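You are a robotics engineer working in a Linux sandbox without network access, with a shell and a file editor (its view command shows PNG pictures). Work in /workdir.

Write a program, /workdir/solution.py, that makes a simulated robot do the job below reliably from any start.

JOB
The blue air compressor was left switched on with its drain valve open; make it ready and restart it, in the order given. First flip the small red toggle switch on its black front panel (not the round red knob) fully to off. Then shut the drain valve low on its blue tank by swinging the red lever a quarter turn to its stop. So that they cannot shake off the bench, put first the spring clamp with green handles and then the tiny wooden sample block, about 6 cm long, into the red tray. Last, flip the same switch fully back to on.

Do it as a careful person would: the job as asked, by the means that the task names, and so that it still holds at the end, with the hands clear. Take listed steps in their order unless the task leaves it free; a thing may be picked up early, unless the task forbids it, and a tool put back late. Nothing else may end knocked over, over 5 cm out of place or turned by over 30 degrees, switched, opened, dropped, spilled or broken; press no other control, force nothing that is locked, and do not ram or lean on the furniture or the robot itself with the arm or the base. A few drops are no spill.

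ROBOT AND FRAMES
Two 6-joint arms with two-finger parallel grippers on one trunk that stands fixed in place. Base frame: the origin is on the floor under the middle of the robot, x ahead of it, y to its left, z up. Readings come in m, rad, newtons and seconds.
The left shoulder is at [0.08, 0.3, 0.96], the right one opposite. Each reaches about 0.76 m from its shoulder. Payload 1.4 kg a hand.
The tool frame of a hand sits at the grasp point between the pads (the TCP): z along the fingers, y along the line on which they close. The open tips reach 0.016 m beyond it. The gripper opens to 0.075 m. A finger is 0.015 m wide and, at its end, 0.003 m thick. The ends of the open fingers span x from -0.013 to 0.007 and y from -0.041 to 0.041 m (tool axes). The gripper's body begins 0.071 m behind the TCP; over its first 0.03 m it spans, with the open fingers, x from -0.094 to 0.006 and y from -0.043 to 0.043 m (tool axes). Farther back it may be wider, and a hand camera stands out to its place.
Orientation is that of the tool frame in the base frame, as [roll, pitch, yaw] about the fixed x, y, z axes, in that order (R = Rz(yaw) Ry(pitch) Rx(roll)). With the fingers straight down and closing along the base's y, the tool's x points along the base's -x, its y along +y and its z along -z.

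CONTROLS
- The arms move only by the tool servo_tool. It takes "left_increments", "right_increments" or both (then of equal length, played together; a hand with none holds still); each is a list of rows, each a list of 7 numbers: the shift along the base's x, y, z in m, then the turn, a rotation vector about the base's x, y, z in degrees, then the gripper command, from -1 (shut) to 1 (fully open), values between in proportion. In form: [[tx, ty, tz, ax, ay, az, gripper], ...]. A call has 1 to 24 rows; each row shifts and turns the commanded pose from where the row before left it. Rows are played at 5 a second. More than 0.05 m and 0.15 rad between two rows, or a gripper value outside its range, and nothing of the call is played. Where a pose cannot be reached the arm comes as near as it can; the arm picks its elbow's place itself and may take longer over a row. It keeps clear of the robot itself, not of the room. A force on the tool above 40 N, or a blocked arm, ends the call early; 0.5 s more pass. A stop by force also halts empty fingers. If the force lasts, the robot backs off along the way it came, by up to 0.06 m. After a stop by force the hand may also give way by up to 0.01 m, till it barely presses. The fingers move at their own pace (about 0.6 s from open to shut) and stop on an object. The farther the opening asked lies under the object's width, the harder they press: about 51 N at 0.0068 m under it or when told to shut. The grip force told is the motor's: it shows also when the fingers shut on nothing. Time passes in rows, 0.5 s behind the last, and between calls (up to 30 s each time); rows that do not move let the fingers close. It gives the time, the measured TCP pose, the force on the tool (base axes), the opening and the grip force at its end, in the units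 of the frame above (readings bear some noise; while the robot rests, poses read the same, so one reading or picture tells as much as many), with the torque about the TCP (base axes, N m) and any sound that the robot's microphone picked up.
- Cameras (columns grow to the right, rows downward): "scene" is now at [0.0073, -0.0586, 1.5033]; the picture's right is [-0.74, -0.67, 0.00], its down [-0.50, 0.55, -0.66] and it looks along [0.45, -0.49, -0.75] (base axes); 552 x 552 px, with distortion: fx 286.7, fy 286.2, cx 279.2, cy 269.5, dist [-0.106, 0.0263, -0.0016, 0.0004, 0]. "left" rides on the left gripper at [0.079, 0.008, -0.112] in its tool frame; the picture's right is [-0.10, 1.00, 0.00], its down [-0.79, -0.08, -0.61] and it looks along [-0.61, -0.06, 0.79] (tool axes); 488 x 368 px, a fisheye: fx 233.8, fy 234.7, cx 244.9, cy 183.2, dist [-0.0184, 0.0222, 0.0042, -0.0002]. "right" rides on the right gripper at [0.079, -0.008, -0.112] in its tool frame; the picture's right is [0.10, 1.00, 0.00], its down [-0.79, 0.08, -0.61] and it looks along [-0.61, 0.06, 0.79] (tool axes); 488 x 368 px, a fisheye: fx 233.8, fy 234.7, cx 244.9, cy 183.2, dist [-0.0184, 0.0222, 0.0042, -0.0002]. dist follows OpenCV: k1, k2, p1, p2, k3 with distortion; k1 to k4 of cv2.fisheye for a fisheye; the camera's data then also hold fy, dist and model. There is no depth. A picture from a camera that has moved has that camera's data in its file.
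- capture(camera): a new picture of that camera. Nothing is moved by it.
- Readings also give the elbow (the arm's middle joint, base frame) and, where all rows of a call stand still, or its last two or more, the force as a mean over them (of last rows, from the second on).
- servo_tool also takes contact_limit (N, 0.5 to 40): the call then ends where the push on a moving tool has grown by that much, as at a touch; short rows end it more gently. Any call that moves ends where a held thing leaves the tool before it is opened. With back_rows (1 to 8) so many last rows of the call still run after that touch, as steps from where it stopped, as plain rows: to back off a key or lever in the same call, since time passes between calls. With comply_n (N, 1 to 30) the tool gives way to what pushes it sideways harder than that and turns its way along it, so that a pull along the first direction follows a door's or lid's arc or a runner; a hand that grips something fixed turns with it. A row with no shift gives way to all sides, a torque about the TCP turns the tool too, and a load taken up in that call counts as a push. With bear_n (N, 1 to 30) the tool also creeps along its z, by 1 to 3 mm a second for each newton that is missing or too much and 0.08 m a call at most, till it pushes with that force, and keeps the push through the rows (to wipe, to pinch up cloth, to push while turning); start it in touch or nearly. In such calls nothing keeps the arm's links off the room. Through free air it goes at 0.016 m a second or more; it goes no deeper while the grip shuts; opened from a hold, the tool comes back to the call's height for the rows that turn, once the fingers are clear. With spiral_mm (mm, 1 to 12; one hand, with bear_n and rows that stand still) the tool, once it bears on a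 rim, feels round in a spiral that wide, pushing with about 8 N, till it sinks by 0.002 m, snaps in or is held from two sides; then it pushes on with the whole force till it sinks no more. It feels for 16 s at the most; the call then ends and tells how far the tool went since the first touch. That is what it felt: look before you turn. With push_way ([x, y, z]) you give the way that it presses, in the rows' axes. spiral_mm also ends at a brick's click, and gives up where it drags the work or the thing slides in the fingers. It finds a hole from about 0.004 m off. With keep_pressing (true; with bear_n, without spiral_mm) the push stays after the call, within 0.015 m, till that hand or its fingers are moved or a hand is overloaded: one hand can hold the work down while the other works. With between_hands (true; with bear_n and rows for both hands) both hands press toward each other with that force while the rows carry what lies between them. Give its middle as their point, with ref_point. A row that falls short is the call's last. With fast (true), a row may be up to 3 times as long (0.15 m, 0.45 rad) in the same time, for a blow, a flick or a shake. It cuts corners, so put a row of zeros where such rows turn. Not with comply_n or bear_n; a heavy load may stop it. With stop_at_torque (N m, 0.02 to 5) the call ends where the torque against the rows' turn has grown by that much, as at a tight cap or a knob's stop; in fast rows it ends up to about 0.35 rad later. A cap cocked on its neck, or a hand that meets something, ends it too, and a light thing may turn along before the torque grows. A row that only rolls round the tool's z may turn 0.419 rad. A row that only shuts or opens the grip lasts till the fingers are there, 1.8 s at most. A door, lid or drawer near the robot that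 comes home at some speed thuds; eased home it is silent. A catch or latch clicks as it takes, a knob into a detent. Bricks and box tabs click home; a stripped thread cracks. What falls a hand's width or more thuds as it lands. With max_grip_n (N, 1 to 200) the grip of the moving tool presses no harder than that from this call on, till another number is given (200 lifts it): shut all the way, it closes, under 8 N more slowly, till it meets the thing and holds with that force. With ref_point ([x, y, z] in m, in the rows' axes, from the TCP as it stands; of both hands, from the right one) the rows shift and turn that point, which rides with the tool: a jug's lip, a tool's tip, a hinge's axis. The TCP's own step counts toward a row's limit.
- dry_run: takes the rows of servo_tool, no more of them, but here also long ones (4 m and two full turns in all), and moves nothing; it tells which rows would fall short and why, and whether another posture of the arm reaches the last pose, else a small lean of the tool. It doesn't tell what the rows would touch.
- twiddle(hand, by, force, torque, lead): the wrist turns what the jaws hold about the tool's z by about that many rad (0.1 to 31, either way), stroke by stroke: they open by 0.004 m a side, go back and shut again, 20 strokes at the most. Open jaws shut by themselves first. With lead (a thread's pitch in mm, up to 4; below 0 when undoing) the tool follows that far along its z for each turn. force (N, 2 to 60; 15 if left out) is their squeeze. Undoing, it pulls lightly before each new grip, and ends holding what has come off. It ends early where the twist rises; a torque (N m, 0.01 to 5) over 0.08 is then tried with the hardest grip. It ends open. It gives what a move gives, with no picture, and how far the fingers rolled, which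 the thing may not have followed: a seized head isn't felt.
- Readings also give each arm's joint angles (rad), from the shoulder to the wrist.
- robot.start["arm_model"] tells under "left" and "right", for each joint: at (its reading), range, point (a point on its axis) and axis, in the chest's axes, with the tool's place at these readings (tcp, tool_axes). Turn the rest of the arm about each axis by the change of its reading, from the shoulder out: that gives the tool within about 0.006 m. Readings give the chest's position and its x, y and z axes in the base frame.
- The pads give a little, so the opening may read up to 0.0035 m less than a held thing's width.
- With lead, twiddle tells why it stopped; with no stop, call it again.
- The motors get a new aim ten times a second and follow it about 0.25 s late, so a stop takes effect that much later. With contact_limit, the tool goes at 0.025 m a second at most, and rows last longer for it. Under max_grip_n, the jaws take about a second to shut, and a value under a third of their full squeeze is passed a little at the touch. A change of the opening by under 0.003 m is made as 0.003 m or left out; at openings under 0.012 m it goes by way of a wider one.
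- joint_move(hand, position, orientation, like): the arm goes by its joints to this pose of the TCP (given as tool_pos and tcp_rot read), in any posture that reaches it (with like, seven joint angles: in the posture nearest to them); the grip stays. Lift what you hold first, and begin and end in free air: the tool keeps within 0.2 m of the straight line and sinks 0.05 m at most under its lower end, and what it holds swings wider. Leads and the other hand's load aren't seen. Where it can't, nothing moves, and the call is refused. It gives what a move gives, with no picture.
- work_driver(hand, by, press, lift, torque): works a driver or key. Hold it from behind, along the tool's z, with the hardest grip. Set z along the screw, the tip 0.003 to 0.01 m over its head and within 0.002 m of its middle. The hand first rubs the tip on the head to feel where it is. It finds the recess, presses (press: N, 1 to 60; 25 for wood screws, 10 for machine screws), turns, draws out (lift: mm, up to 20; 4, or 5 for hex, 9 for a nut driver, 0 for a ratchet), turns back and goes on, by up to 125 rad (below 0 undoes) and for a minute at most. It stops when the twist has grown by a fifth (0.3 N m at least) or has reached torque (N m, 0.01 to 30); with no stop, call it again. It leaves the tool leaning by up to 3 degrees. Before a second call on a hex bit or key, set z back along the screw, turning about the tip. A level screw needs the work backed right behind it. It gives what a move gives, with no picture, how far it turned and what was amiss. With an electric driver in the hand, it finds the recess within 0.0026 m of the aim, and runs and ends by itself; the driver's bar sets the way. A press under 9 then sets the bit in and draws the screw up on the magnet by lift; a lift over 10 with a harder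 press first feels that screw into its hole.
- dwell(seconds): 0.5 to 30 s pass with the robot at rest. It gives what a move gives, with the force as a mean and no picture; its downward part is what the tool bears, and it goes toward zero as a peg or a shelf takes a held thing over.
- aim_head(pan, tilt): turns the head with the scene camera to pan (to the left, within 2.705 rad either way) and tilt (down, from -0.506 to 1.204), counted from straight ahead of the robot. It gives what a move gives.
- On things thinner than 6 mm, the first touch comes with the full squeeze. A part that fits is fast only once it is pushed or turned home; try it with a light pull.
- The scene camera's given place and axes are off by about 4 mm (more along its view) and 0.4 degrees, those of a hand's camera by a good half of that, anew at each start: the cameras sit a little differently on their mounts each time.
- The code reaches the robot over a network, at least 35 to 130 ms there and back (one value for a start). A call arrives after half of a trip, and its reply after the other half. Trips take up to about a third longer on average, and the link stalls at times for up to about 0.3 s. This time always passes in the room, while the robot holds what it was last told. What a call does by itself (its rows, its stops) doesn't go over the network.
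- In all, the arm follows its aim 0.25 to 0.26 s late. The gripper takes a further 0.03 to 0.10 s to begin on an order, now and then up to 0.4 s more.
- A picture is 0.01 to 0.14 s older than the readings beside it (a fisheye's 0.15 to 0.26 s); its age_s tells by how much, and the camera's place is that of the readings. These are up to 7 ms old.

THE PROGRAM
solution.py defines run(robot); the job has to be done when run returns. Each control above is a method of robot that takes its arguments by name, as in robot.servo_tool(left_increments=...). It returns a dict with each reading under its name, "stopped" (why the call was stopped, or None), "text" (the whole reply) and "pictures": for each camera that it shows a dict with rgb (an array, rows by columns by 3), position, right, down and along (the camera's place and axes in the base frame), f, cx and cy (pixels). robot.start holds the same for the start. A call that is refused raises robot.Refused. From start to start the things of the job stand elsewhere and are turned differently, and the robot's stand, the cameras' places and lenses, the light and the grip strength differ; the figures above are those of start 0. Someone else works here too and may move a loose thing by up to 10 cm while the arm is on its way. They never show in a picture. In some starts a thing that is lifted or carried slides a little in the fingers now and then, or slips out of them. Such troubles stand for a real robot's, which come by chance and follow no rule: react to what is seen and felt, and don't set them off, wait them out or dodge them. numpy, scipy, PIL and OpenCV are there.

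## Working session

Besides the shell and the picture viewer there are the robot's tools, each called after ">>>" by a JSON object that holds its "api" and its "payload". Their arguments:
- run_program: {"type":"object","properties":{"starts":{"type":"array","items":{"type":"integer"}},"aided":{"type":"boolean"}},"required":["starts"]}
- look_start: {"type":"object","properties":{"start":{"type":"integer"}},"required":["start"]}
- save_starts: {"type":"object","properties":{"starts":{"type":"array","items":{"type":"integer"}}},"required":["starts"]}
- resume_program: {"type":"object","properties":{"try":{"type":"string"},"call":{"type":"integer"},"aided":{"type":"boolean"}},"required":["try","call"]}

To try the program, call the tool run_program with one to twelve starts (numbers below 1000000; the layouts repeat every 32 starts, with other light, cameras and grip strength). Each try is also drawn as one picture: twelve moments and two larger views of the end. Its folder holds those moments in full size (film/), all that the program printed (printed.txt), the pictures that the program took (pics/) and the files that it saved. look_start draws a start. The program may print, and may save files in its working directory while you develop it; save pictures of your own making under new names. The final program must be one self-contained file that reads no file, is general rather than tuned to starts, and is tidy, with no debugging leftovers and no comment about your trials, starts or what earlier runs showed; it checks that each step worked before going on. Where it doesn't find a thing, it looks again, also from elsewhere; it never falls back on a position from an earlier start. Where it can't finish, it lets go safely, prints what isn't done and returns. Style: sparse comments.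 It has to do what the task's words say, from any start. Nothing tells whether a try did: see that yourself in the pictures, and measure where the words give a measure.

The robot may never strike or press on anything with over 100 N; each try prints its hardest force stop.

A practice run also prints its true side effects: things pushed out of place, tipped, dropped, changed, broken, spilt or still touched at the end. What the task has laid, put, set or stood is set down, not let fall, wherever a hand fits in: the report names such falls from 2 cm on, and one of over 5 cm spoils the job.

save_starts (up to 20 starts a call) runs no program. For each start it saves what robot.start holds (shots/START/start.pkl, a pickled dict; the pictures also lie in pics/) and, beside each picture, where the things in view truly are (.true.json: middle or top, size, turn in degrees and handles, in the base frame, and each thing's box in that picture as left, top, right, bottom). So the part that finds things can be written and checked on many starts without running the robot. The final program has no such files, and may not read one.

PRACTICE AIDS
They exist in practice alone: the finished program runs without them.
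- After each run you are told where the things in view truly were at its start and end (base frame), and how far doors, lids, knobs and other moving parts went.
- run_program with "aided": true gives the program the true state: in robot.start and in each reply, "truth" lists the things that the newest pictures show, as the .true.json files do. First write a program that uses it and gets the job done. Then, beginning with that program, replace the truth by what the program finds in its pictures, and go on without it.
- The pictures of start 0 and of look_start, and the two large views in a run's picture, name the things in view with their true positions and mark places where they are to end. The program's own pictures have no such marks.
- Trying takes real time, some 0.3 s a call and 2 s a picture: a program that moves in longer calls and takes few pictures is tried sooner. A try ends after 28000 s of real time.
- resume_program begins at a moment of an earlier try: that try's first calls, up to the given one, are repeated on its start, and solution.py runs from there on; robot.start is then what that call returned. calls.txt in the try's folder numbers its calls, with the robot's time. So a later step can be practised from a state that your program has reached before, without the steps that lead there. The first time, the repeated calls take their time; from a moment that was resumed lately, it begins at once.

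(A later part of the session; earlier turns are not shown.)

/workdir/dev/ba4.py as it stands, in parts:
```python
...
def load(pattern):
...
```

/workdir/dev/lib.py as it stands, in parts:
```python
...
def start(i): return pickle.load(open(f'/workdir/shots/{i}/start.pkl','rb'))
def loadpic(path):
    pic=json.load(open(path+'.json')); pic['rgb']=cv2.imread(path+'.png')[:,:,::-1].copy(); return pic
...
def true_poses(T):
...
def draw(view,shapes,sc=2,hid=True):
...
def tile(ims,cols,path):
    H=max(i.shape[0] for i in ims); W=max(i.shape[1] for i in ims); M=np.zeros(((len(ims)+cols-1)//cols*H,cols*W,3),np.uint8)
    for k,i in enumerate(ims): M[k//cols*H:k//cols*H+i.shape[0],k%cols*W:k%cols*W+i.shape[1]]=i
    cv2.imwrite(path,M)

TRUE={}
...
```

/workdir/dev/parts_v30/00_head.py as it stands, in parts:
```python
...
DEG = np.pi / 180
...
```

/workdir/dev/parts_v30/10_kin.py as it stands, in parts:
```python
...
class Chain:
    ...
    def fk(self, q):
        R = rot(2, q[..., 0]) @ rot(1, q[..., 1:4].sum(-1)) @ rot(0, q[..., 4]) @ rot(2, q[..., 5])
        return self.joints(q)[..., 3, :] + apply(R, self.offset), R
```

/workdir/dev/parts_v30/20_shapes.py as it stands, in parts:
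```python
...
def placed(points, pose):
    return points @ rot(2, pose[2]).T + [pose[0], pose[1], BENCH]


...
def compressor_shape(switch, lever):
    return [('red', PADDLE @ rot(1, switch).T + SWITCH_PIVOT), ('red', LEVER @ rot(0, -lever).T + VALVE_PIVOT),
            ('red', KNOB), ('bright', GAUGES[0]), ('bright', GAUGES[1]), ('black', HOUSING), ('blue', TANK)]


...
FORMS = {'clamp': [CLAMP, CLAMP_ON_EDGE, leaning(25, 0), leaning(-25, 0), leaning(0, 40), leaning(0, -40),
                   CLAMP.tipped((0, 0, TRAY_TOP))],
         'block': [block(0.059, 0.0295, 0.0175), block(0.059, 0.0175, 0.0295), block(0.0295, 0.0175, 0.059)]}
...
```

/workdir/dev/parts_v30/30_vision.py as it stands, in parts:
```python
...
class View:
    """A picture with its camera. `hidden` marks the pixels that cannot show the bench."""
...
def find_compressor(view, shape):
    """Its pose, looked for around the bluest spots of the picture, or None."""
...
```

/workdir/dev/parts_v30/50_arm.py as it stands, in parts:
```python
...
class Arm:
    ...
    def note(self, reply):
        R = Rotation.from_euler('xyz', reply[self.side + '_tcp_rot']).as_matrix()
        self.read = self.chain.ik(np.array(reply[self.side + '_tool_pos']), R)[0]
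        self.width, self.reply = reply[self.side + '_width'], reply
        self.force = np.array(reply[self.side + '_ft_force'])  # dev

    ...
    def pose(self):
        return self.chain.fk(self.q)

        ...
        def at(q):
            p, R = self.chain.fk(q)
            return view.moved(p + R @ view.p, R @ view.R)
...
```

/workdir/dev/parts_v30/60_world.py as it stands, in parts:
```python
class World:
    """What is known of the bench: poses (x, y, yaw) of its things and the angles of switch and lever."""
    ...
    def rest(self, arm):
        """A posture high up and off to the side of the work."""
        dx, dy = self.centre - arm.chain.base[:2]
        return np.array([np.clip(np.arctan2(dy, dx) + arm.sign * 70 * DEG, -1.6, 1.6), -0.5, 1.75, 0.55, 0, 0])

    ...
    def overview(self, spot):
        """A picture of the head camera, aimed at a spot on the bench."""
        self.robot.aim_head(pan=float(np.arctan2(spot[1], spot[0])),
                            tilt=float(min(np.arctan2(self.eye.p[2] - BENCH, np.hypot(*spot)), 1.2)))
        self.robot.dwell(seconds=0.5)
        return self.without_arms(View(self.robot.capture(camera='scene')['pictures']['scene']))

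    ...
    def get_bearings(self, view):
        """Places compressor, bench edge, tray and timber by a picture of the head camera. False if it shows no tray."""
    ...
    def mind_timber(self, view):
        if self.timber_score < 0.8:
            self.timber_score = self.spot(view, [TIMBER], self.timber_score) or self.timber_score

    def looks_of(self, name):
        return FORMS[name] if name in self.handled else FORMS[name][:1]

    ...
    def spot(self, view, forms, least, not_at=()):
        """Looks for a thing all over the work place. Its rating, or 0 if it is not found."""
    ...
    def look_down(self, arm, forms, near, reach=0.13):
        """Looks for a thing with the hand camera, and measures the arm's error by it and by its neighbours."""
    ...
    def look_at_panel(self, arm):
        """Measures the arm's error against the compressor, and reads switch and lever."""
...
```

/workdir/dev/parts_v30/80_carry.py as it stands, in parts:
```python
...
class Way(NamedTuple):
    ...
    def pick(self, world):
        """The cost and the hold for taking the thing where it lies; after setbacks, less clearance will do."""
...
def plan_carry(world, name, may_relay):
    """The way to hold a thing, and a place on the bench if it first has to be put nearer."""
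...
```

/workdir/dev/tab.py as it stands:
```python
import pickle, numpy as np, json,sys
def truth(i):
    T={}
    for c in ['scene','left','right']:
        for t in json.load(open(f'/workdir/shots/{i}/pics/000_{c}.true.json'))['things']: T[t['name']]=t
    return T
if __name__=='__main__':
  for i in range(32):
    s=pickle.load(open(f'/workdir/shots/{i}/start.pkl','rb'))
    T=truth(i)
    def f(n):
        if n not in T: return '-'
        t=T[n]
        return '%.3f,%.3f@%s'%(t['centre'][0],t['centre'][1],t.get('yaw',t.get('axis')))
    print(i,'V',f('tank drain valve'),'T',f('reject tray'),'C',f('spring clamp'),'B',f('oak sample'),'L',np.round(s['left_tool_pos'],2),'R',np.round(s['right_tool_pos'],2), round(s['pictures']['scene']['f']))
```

View /tmp/m3.png

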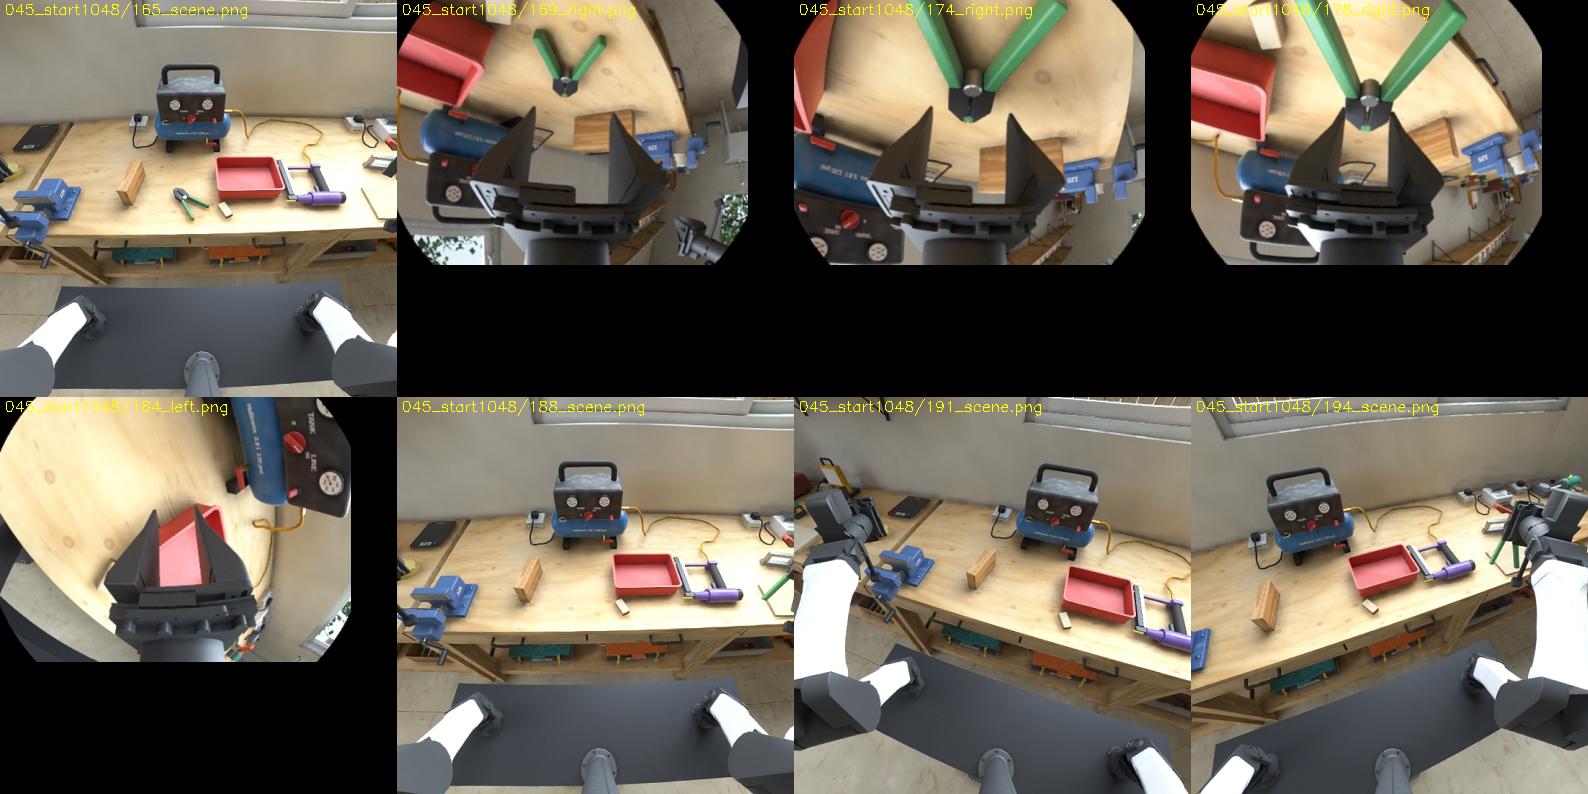

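```bash
cd /workdir/dev && cat lib.py | head -70; cat t13.py | head -30; cat ../runs/045_start1048/pics/169_right.json; sed -n '/def look_down/,/def look_over/p' parts/60_world.py; sed -n '/^def take/,/^def descend/p' parts/80_carry.py
```

```text
import glob,sys,os,pickle,json,time
_src=''.join(open(f).read() for f in sorted(glob.glob('/workdir/dev/parts/*.py')))
open('/tmp/_all.py','w').write(_src)
exec(compile(_src,'/tmp/_all.py','exec'))
np.set_printoptions(precision=3,suppress=True,linewidth=170)
sys.path.insert(0,'/workdir/dev')
from tab import truth
def start(i): return pickle.load(open(f'/workdir/shots/{i}/start.pkl','rb'))
def loadpic(path):
    pic=json.load(open(path+'.json')); pic['rgb']=cv2.imread(path+'.png')[:,:,::-1].copy(); return pic
def trace(*a,level=1):
    if level<=VERB: print(*a)
VERB=1
def true_poses(T):
    if isinstance(T,list): T={t['name']:t for t in T}
    o={}
    if 'tank drain valve' in T:
        v=T['tank drain valve']; yaw=np.arctan2(-v['axis'][1],-v['axis'][0]); o['compressor']=np.r_[np.array(v['pivot'][:2])+rot(2,yaw)[:2,:2]@[0.005,0.06],yaw]
    for k,n in (('tray','reject tray'),('block','oak sample'),('timber','newel block')):
        if n in T: o[k]=np.r_[T[n]['centre'][:2],T[n]['yaw']*DEG]
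    if 'spring clamp' in T:
        t=T['spring clamp']; y=t['yaw']*DEG; o['clamp']=np.r_[np.array(t['centre'][:2])-rot(2,y)[:2,:2]@[-0.0129,0.0218],y]
    return o
def draw(view,shapes,sc=2,hid=True):
    im=view.rgb[:,:,::-1].copy()
    if hid: im[view.hidden>0]=(im[view.hidden>0]*0.7+[50,0,50]).astype(np.uint8)
    im=cv2.resize(im,None,fx=sc,fy=sc,interpolation=cv2.INTER_CUBIC)
    for sh in shapes:
        o=Outline(view,sh,3); uv,n=o.drawn(sh,view.project)
        for p in uv:
            if np.abs(p).max()<2000: cv2.circle(im,tuple(((p+.5)*sc*16-8).astype(int)),10,(0,255,255),-1,cv2.LINE_AA,4)
    return im
def tile(ims,cols,path):
    H=max(i.shape[0] for i in ims); W=max(i.shape[1] for i in ims); M=np.zeros(((len(ims)+cols-1)//cols*H,cols*W,3),np.uint8)
    for k,i in enumerate(ims): M[k//cols*H:k//cols*H+i.shape[0],k%cols*W:k%cols*W+i.shape[1]]=i
    cv2.imwrite(path,M)

TRUE={}
def versus(name,pose):
    if name not in TRUE or pose is None: return ''
    d=pose-TRUE[name]; return 'off %.0f %.0f %.0f'%(d[0]*1000,d[1]*1000,wrap(d[2],2*np.pi if name=='clamp' else np.pi)/DEG)
def snap(*a): pass
def now(n): return None
from lib import *
import lib
def replay(path):
    s=pickle.load(open(path,'rb')); n=int(path.split('start')[1].split('/')[0])
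    class R: pass
    r=R(); r.start=start(n%32 if n>71 else n); r.dwell=lambda **k:s['dwell']; r.capture=lambda **k:s['pic']
    w=World(r); w.poses=dict(s['poses']); w.forms={k:v for k,v in dict(tray=TRAY,timber=TIMBER,clamp=CLAMP,block=FORMS['block'][0]).items() if k in w.poses}
    a=w.arms[s['side']=='right']; a.error=s['error']; a.load=s['load']
    if 'camera' in s: a.camera=a.camera.moved(*s['camera'])
    lib.TRUE.clear(); lib.TRUE.update(s['true'])
    return w,a,s
if __name__=='__main__':
  for f in ('142','145'):
    w,a,s=replay(f'/workdir/runs/012_start9/look_{f}.pkl')
    views=a.look(); th=FORMS['block'][0]
    guess=np.r_[a.error,s['near']]
    model=lambda x:(views(x[:6]),at_pose(th.shape,x[6:]))
    x=refine(model,guess,guess,np.r_[a.DOUBT/2,.05,.05,.5],(10,7,5,3,2))
    v,sh=model(x); print(x, rating(v,th,x[6:]), match(v,sh))
    o=Outline(v,sh[:1],3); uv,n=o.drawn(sh[:1],v.project)
    print(np.round(o.contrast(v.maps,v.hidden,uv[:,None],n,2.0)[0][:,0],1))
    c=uv.mean(0).astype(int); im=draw(v,[sh],5,False)[(c[1]-45)*5:(c[1]+45)*5,(c[0]-65)*5:(c[0]+65)*5] if c[1]>45 else draw(v,[sh],5,False)[:450,(c[0]-65)*5:(c[0]+65)*5]
    cv2.imwrite(f'/tmp/b{f}.png',im)
    print(v.rgb[c[1],c[0]-60:c[0]+60:6].T)
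{"position": [0.3154, -0.108, 1.0406], "right": [-0.7442, 0.6663, -0.0472], "down": [0.1922, 0.2813, 0.9401], "along": [0.6397, 0.6906, -0.3375], "f": 233.8, "cx": 244.9, "cy": 183.2, "fy": 234.7, "dist": [-0.0184, 0.0222, 0.0042, -0.0002], "model": "fisheye", "age_s": 0.187}    def look_down(self, arm, forms, near, reach=0.13):
        """Looks for a thing with the hand camera, and measures the arm's error by it and by its neighbours."""
        views, name = arm.look(), forms[0].name
        marks, error = self.landmarks(arm, views, name != 'tray')
        searched = views(error).without(self.others(name, 'tray', 'clamp', 'block'), 2)

        def fit(thing, pose, doubt=(0.006, 0.006, 0.06), reach=22 if name == 'tray' else 10, marks=marks, error=error):
            guess, doubt = np.r_[error, pose, thing.tip], np.r_[arm.DOUBT, doubt, (0.3, 0.3, 0.02)[:len(thing.tip)]]
            x = refine(lambda x: (views(x[:6]), at_pose(self.edges(thing.tipped(x[9:]), pose), x[6:9]) + marks),
                       guess, guess, doubt, [r for r in (45, 30, 22, 15, 10, 7, 5, 3, 2) if r <= reach])
            thing, x = thing.tipped(x[9:]), x[:9]
            expected = np.hypot(*(x[6:8] - near[:2])) < 0.025 and abs(wrap(x[8] - near[2], thing.period)) < 0.2
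            score = self.belief(views(x[:6]), thing, x[6:]) + 0.15 * expected
            fits.append((score - 0.1 * (thing is not forms[0]) - 0.05 * (not marks), score, thing, x))

        def best():
            return max(fits, key=lambda entry: entry[0])[1:]

        fits, known = [], self.forms.get(name, forms[0])
        fit(known, near)
        if name == 'tray' and best()[0] < 0.9:
            fit(TRAY, near, marks=[], error=arm.measured(views, at_pose(TRAY.shape, near)))
        if name == 'clamp' and best()[0] < 1:
            fit(known, near, reach=45)
            fit(known, near, reach=22, marks=[], error=arm.error)
        for thing in forms:
            if best()[0] < (1.0 if thing.tip else 0.85):
                for pose in candidates(searched, thing, near[:2], reach, 0.045):
                    fit(thing, pose, (0.05, 0.05, 0.5))
        score, thing, x = best()
        if score < (0.8 if name == 'block' and (self.hunch or np.hypot(*(x[6:8] - near[:2])) > 0.025) else 0.62):
            trace('look', name, 'NOT SEEN %.2f' % score); snap(views(error), [marks] * bool(marks), 'miss')  # dev
            return False
        x[8] = near[2] + wrap(x[8] - near[2], thing.period)
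        trace('look', name, arm.side, '%.2f' % score, np.round(np.array(thing.tip) * [57, 57, 1000][:len(thing.tip)]), 'EDGE' * (thing is CLAMP_ON_EDGE), 'marks %d' % len(marks), np.round(x[:6] * 1000), 'dp', np.round((arm.chain.fk(arm.read + x[:6])[0] - arm.chain.fk(arm.read)[0]) * 1000), 'change', np.round((x[6:] - near) * [1000, 1000, 57]), versus(name, x[6:]))  # dev
        snap(views(x[:6]), [at_pose(self.edges(thing, x[6:]), x[6:]) + marks], name)  # dev
        arm.error = x[:6]
        self.keep(thing, x[6:])
        self.mind_timber(views(arm.error))
        return True

    def look_over(self, name, near):
def take(world, way):
    """Comes down on a thing, looking at it from two heights, and lifts it. False if it has to be planned anew."""
    arm, name = way.arm, way.thing.name
    world.employ(arm)
    limit, near, misses = way.pick(world)[0] + 1.5 + world.setbacks, False, 0
    for _ in range(7):
        (cost, hold), form, before = way.pick(world), world.forms[name], world.poses[name]
        if cost > limit or form.level() is not way.thing:
            return False
        arm.set_grip(hold.opening)
        if near:
            arm.travel(way.joints(world, hold, before, 0.04), world.poses, within=0.004)
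        else:
            arm.travel(arm.vantage(way.joints(world, hold, before), at_pose(form.shape, before), world.poses), world.poses)
        seen = world.look_down(arm, world.looks_of(name), before)
        if not seen and not near:
            world.confirm(name)
            return False
        misses, same = misses + (not seen), not differs(before, world.poses[name])
        if near and same and (seen or misses > 1):
            break
        near = seen and same
    else:
        return False
    (cost, hold), form = way.pick(world), world.forms[name]
    if cost > limit or form.level() is not way.thing:
        return False
    pose = world.poses.pop(name)
    world.handled.add(name)
    world.laid.discard(name)
    arm.set_grip(hold.opening)
    above, spare = arm.solve(*hold.at(pose, world.floor(pose) + 0.025))
    arm.go(above if spare > 0.06 else way.joints(world, hold, pose, 0.025), within=0.002)
    if descend(arm, way.joints(world, hold, pose), 0.012):
        arm.go(way.joints(world, hold, pose), step=0.012, within=0.002)
        arm.play([arm.read])
        arm.open_to(0.0, max_grip_n=200)
    trace('gripped', name, 'tilt %.0f' % (np.arcsin(hold.R[2, 1]) / DEG), arm.width, np.round((arm.pose()[0] - hold.at(pose)[0]) * 1000), arm.force)  # dev
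    if not way.holding():
        arm.open_to(hold.opening)
        arm.go(arm.raised(arm.q, HOVER))
        raise Trouble('the fingers missed the %s' % name)
    arm.load, arm.origin = [(corners - hold.p) @ hold.R for _, corners in form.shape], arm.q
    arm.go(arm.raised(arm.q, HOVER), step=0.02)
    trace('lifted', name, arm.width)  # dev
    if not way.holding():
        raise Trouble('the %s slipped' % name)
    return True


def descend(arm, q, slack):
```

>>> {"api": "save_starts", "payload": {"starts": [1048]}}

```text
shots/1048: start.pkl, pics/000_scene.true.json, pics/000_right.true.json, pics/000_left.true.json
```

```bash
cd /workdir/dev && cat > fake.py <<'E'
# replays the pictures of a final-build run through the World
from lib import *
import lib
class Fake:
    def __init__(s,run):
        s.dir=glob.glob('/workdir/runs/%s*'%run)[0]; n=int(s.dir.split('start')[1])
        s.start=start(n); s.cur=dict(s.start)
    def show(s,w,name,width=None):
        s.pic=loadpic(s.dir+'/pics/'+name); s.cam=name.split('_')[1]
        if s.cam!='scene':
            a=w.arms[s.cam=='right']; v=View(s.pic); R=v.R@a.camera.R.T; p=v.p-R@a.camera.p
            s.cur[s.cam+'_tool_pos']=p; s.cur[s.cam+'_tcp_rot']=Rotation.from_matrix(R).as_euler('xyz')
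            if width is not None: s.cur[s.cam+'_width']=width
            a.note(s.cur); return a
    def park(s,w):
        for a in w.arms: a.read=w.rest(a)-a.error
    def dwell(s,**k): return s.cur
    def aim_head(s,**k): return s.cur
    def capture(s,**k): return {'pictures':{s.cam:s.pic}}
SN=[]
def snapper(view,shapes,tag): SN.append(draw(view,[s for s in shapes if len(s)],1))
lib.snap=snapper
E
cat > t68.py <<'E'
from fake import *
r=Fake('045_start1048'); w=World(r); lib.TRUE.update(true_poses(truth(1048))); print(lib.TRUE)
r.park(w); r.show(w,'009_scene'); pose=find_compressor(w.overview(w.centre),compressor_shape(*w.angles))
w.poses['compressor'],w.centre=pose,placed(np.array([-0.26,-0.03,0]),pose)[:2]
r.park(w); r.show(w,'014_scene'); v=w.overview(w.centre); w.get_bearings(v); w.mind_timber(w.eye)
for n in FORMS: w.spot(v,w.looks_of(n),.62)
for f,wd in (('019_left',.03),('023_left',.03),('047_left',.03),('055_right',.07),('059_right',.07),('068_left',.07),('073_left',.07),('159_left',.03)):
    a=r.show(w,f,wd); w.look_at_panel(a)
r.park(w); r.show(w,'165_scene'); v=w.overview(w.centre); w.get_bearings(v); w.spot(v,w.looks_of('block'),.8); w.spot(v,w.looks_of('clamp'),.62)
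SN.clear()
for f,wd in (('169_right',.069),('174_right',.069),('178_right',.041)):
    a=r.show(w,f,wd); print(f,'read tcp',a.chain.fk(a.read)[0],'believed',a.pose()[0],'q',a.q); w.look_down(a,w.looks_of('clamp'),w.poses['clamp']); print('   now',a.pose()[0], w.poses['clamp'])
    if f<'178':
        way,relay=plan_carry(w,'clamp',True); c,h=way.pick(w); print('   plan',way.arm.side,way.grip,np.round([way.heading/DEG,way.lean/DEG,way.tilt/DEG]),relay,c,h.opening,'pick tcp',h.at(w.poses['clamp'])[0])
tile(SN,3,'/tmp/m4.png')
E
python t68.py 2>&1 | cut -c1-230
```

```text
{'compressor': array([ 0.745,  0.02 , -0.   ]), 'tray': array([ 0.558, -0.195,  1.571]), 'block': array([ 0.418, -0.096,  0.454]), 'timber': array([ 0.53 ,  0.25 , -0.175]), 'clamp': array([0.471, 0.05 , 0.75 ])}
spot tray [1. 0. 0. 0.] off -2 6 0
spot timber [0.92 0.92 0.   0.  ] off -3 5 2
spot clamp [0.91 0.   0.   0.  ] off -4 2 1
spot block [0.94 0.94 0.   0.  ] off -1 4 -0
panel left [ -2.  -0.   3.  14. -15.  37.] dp [-0.  2. -6.] angles [29.5 87.9] true None None [1.  1.  0.9 1.  0.  0.6 0.8] [1. 1.]
panel left [ -3.   0.   4.  11. -17.  41.] dp [-1.  1. -6.] angles [29.6 88.4] true None None [1.  1.  0.9 1.  0.  0.6 0.7] [1. 1.]
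panel left [ -0.   3.   5.   5. -17.  41.] dp [ 1.  3. -7.] angles [-23.9  87.4] true None None [1.  1.  0.9 1.  0.  0.7 0.8] [1. 1.]
panel right [ 17. -11.   7. -71.  14.   1.] dp [-4.  9. 18.] angles [-26.2  90.3] true None None [1.  1.  0.9 1.  0.9 0.1 0.6] [1. 1.]
panel right [ 14. -11.   6. -65.   4.  -5.] dp [-1. 10. 18.] angles [-24.1  88.8] true None None [0.9 1.  1.  0.7 0.9 0.4 0.5] [1. 1.]
panel left [13.  2. -8. 27. 18. 43.] dp [ 3.  5. -6.] angles [-26.5  88.5] true None None [1.  1.  0.9 0.8 0.9 0.9 0.6] [1. 1.]
panel left [15.  3. -6. 29. 13. 39.] dp [ 4.  7. -8.] angles [-29.7  89.2] true None None [0.9 1.  1.  0.5 0.8 0.8 0.6] [1. 1.]
panel left [11. -3. -8. 44.  6. 34.] dp [ 2.  6. -6.] angles [-27.7  -0.5] true None None [1.  1.  1.  0.8 0.9 0.8 0.7] [1. 1.]
spot tray [1.   0.84 0.   0.  ] off -2 6 0
spot block [0.93 0.93 0.88 0.  ] off -1 4 -0
spot clamp [0.91 0.   0.   0.  ] off -4 2 1
169_right read tcp [ 0.402 -0.015  0.99 ] believed [ 0.409 -0.002  0.999] q [ 0.699  0.301  1.247  0.955 -0.041 -0.064]
look clamp right 1.04 []  marks 5 [ 21. -40.  -1. -20.   3.   3.] dp [-4.  9. 19.] change [ 7.  2. -1.] off 4 4 0
   now [ 0.399 -0.006  1.009] [0.475 0.054 0.756]
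carry clamp right cost 2.50 pick 1.26 lay 1.24 (best 1.14) lean -24 tilt -11 width 0.041  
   plan right Grip(middle=(0.013, 0, 0.01), heading=0.0, width=0.041, dislike=0.0, tilts=(0.0, -0.19198621771937624, 0.19198621771937624)) [  0. -24. -11.] None 1.2562678282933741 0.069 pick tcp [0.481 0.059 0.9  ]
174_right read tcp [0.488 0.05  0.92 ] believed [0.485 0.063 0.943] q [ 0.705  0.996  0.287  1.364 -0.018 -0.045]
look clamp right 0.94 []  marks 5 [  24.   -4.   29. -120.   27.   20.] dp [11. 23.  2.] change [ 7.  1. -1.] off 10 5 -1
   now [0.499 0.073 0.921] [0.482 0.055 0.733]
carry clamp right cost 2.96 pick 1.67 lay 1.29 (best 1.29) lean -16 tilt 0 width 0.009  
   plan right Grip(middle=(-0.047, 0.028, 0.01), heading=-0.27052603405912107, width=0.009, dislike=1.5, tilts=(0.0,)) [-16. -16.   0.] None 1.6703400282934484 0.037 pick tcp [0.424 0.043 0.9  ]
178_right read tcp [0.408 0.015 0.987] believed [0.42  0.037 0.986] q [0.756 0.675 0.67  1.362 0.084 0.28 ]
look clamp NOT SEEN 0.52
   now [0.42  0.037 0.986] [0.482 0.055 0.733]
```

```bash
cd /workdir/dev; cat > t69.py <<'E'
# joint angle readings against my IK of the pose readings
from lib import *
for d in sorted(glob.glob('/workdir/runs/042_*'))[:4]:
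    n=int(d.split('start')[1])
    class R: start=start(n%32)
    w=World(R); log=pickle.load(open(d+'/log.pkl','rb')); rows=[]
    for name,kw,r in log:
        for a in w.arms:
            if a.side+'_joint angles' in r:
                a.note(r); j=np.array(r[a.side+'_joint angles']); rows.append(np.r_[a.sign,a.read,j])
    rows=np.array(rows); print(d)
    for s in (1,-1):
        x=rows[rows[:,0]==s]
        for lo,hi in ((0,.25),(.25,.35),(.35,.5),(.5,.8),(.8,1.3),(1.3,3)):
            k=(x[:,3]>=lo)&(x[:,3]<hi)
            if k.sum(): 
                y=x[k]; D=np.c_[y[:,7]-y[:,1],y[:,8]-y[:,2],y[:,10]-y[:,3],y[:,11]-y[:,4]]*1000
                print('  ',s,(lo,hi),k.sum(),np.round(D.mean(0)),np.round(D.std(0)))
print(R.start['arm_model']['left']); print(w.arms[0].chain.links,w.arms[0].chain.offset,w.arms[0].chain.low,w.arms[0].chain.high)
E
python t69.py | cut -c1-1500
```

```text
/workdir/runs/042_start194
   1 (0.5, 0.8) 9 [ 835.   -1.  242. -243.] [6. 1. 1. 1.]
   1 (0.8, 1.3) 60 [ 777.    0.  241. -241.] [113.   1.   1.   1.]
   1 (1.3, 3) 86 [-1158.    -0.   241.  -240.] [799.   1.   1.   1.]
   -1 (0.25, 0.35) 2 [   0.   -3.  248. -245.] [0. 1. 2. 1.]
   -1 (0.35, 0.5) 10 [   0.   -1.  242. -241.] [1. 2. 4. 2.]
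   -1 (0.5, 0.8) 28 [   0.   -1.  242. -241.] [1. 1. 3. 2.]
   -1 (0.8, 1.3) 15 [  -0.   -0.  241. -240.] [1. 1. 2. 1.]
   -1 (1.3, 3) 100 [  -1.    0.  241. -241.] [1. 1. 1. 1.]
/workdir/runs/042_start198
   1 (0.35, 0.5) 2 [1145.    1.  239. -239.] [3. 2. 3. 2.]
   1 (0.5, 0.8) 6 [1137.   -0.  241. -240.] [19.  2.  3.  1.]
   1 (0.8, 1.3) 30 [ 696.   -0.  240. -240.] [141.   1.   1.   2.]
   1 (1.3, 3) 118 [ -88.   -0.  240. -240.] [1050.    1.    1.    1.]
   -1 (0.8, 1.3) 6 [   0.    0.  240. -240.] [1. 1. 1. 1.]
   -1 (1.3, 3) 150 [   0.   -0.  240. -241.] [1. 1. 1. 1.]
/workdir/runs/042_start205
   1 (1.3, 3) 165 [-1613.    -1.   239.  -239.] [124.   1.   1.   1.]
   -1 (0, 0.25) 3 [  -0.    2.  238. -239.] [1. 1. 3. 1.]
   -1 (0.25, 0.35) 5 [  -0.   -1.  241. -240.] [0. 1. 2. 0.]
   -1 (0.35, 0.5) 26 [   0.   -0.  241. -241.] [0. 1. 3. 2.]
   -1 (0.5, 0.8) 63 [  -0.   -0.  240. -240.] [1. 1. 2. 1.]
   -1 (0.8, 1.3) 38 [  -0.   -0.  240. -240.] [1. 1. 1. 1.]
   -1 (1.3, 3) 30 [  -0.   -0.  240. -240.] [1. 1. 1. 1.]
/workdir/runs/042_start209
   1 (0.35, 0.5) 12 [-647.    0.  239. -239.] [67.  1.  3.  2.]
   1 (0.5, 0.8) 10 [-793.    1.  239. -240.] [27.  2.  2.  1.]
   1 (0.8, 1.3) 2 [-969.   -0.  242. -241.] [0. 0. 0. 0.]
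   1 (1.3, 3) 163 [-1629.     0.   240.  -240.] [755.   1.   1.   1.]
   -1 (0.8, 1.3) 1 [   1.    1.  239. -239.] [0. 0. 0. 0.]
   -1 (1.3, 3) 186 [   0.   -1.  241. -240.] [1. 0. 1. 1.]
{'at': [-0.00367, 0.13683, 0.0, 2.06246, 0.93427, 1.56364, -0.00436], 'range': [[-2.58309, 3.01942], [-1.53589, 2.05949], [0.0, 0.0], [0.03491, 3.05433], [-1.53589, 1.53589], [0.03491, 3.10669], [-2.05949, 2.05949]], 'point': [[0.06, 0.3, -0.0409], [0.08, 0.3, 0.0], [0.08, 0.3, 0.0], [0.116, 0.3002, 0.2615], [0.3495, 0.301, 0.166], [0.3895, 0.3012, 0.0923], [0.3503, 0.3008, 0.0567]], 'axis': [[0.0, 0.0, -1.0], [-0.0037, 1.0, 0.0], [0.0, 0.0, 0.0], [-0.0037, 1.0, 0.0], [-0.0037, 1.0, 0.0], [1.0, 0.0037, 0.0079], [-0.0079, 0.0072, 0.9999]], 'slides': [False, False, False, False, False, False, False], 'tcp': [0.3074, 0.2999, -0.0746], 'tool_axes': [[-1.0, 0.0006, -0.0079], [0.0007, 1.0, -0.0072], [0.0079, -0.0072, -0.9999]]}
[0.02  0.264 0.252 0.074] [0.044 0.    0.166] [-3.019 -1.536  0.    -1.296 -1.536 -2.06 ] [2.583 2.059 2.814 1.776 1.536 2.059]
```

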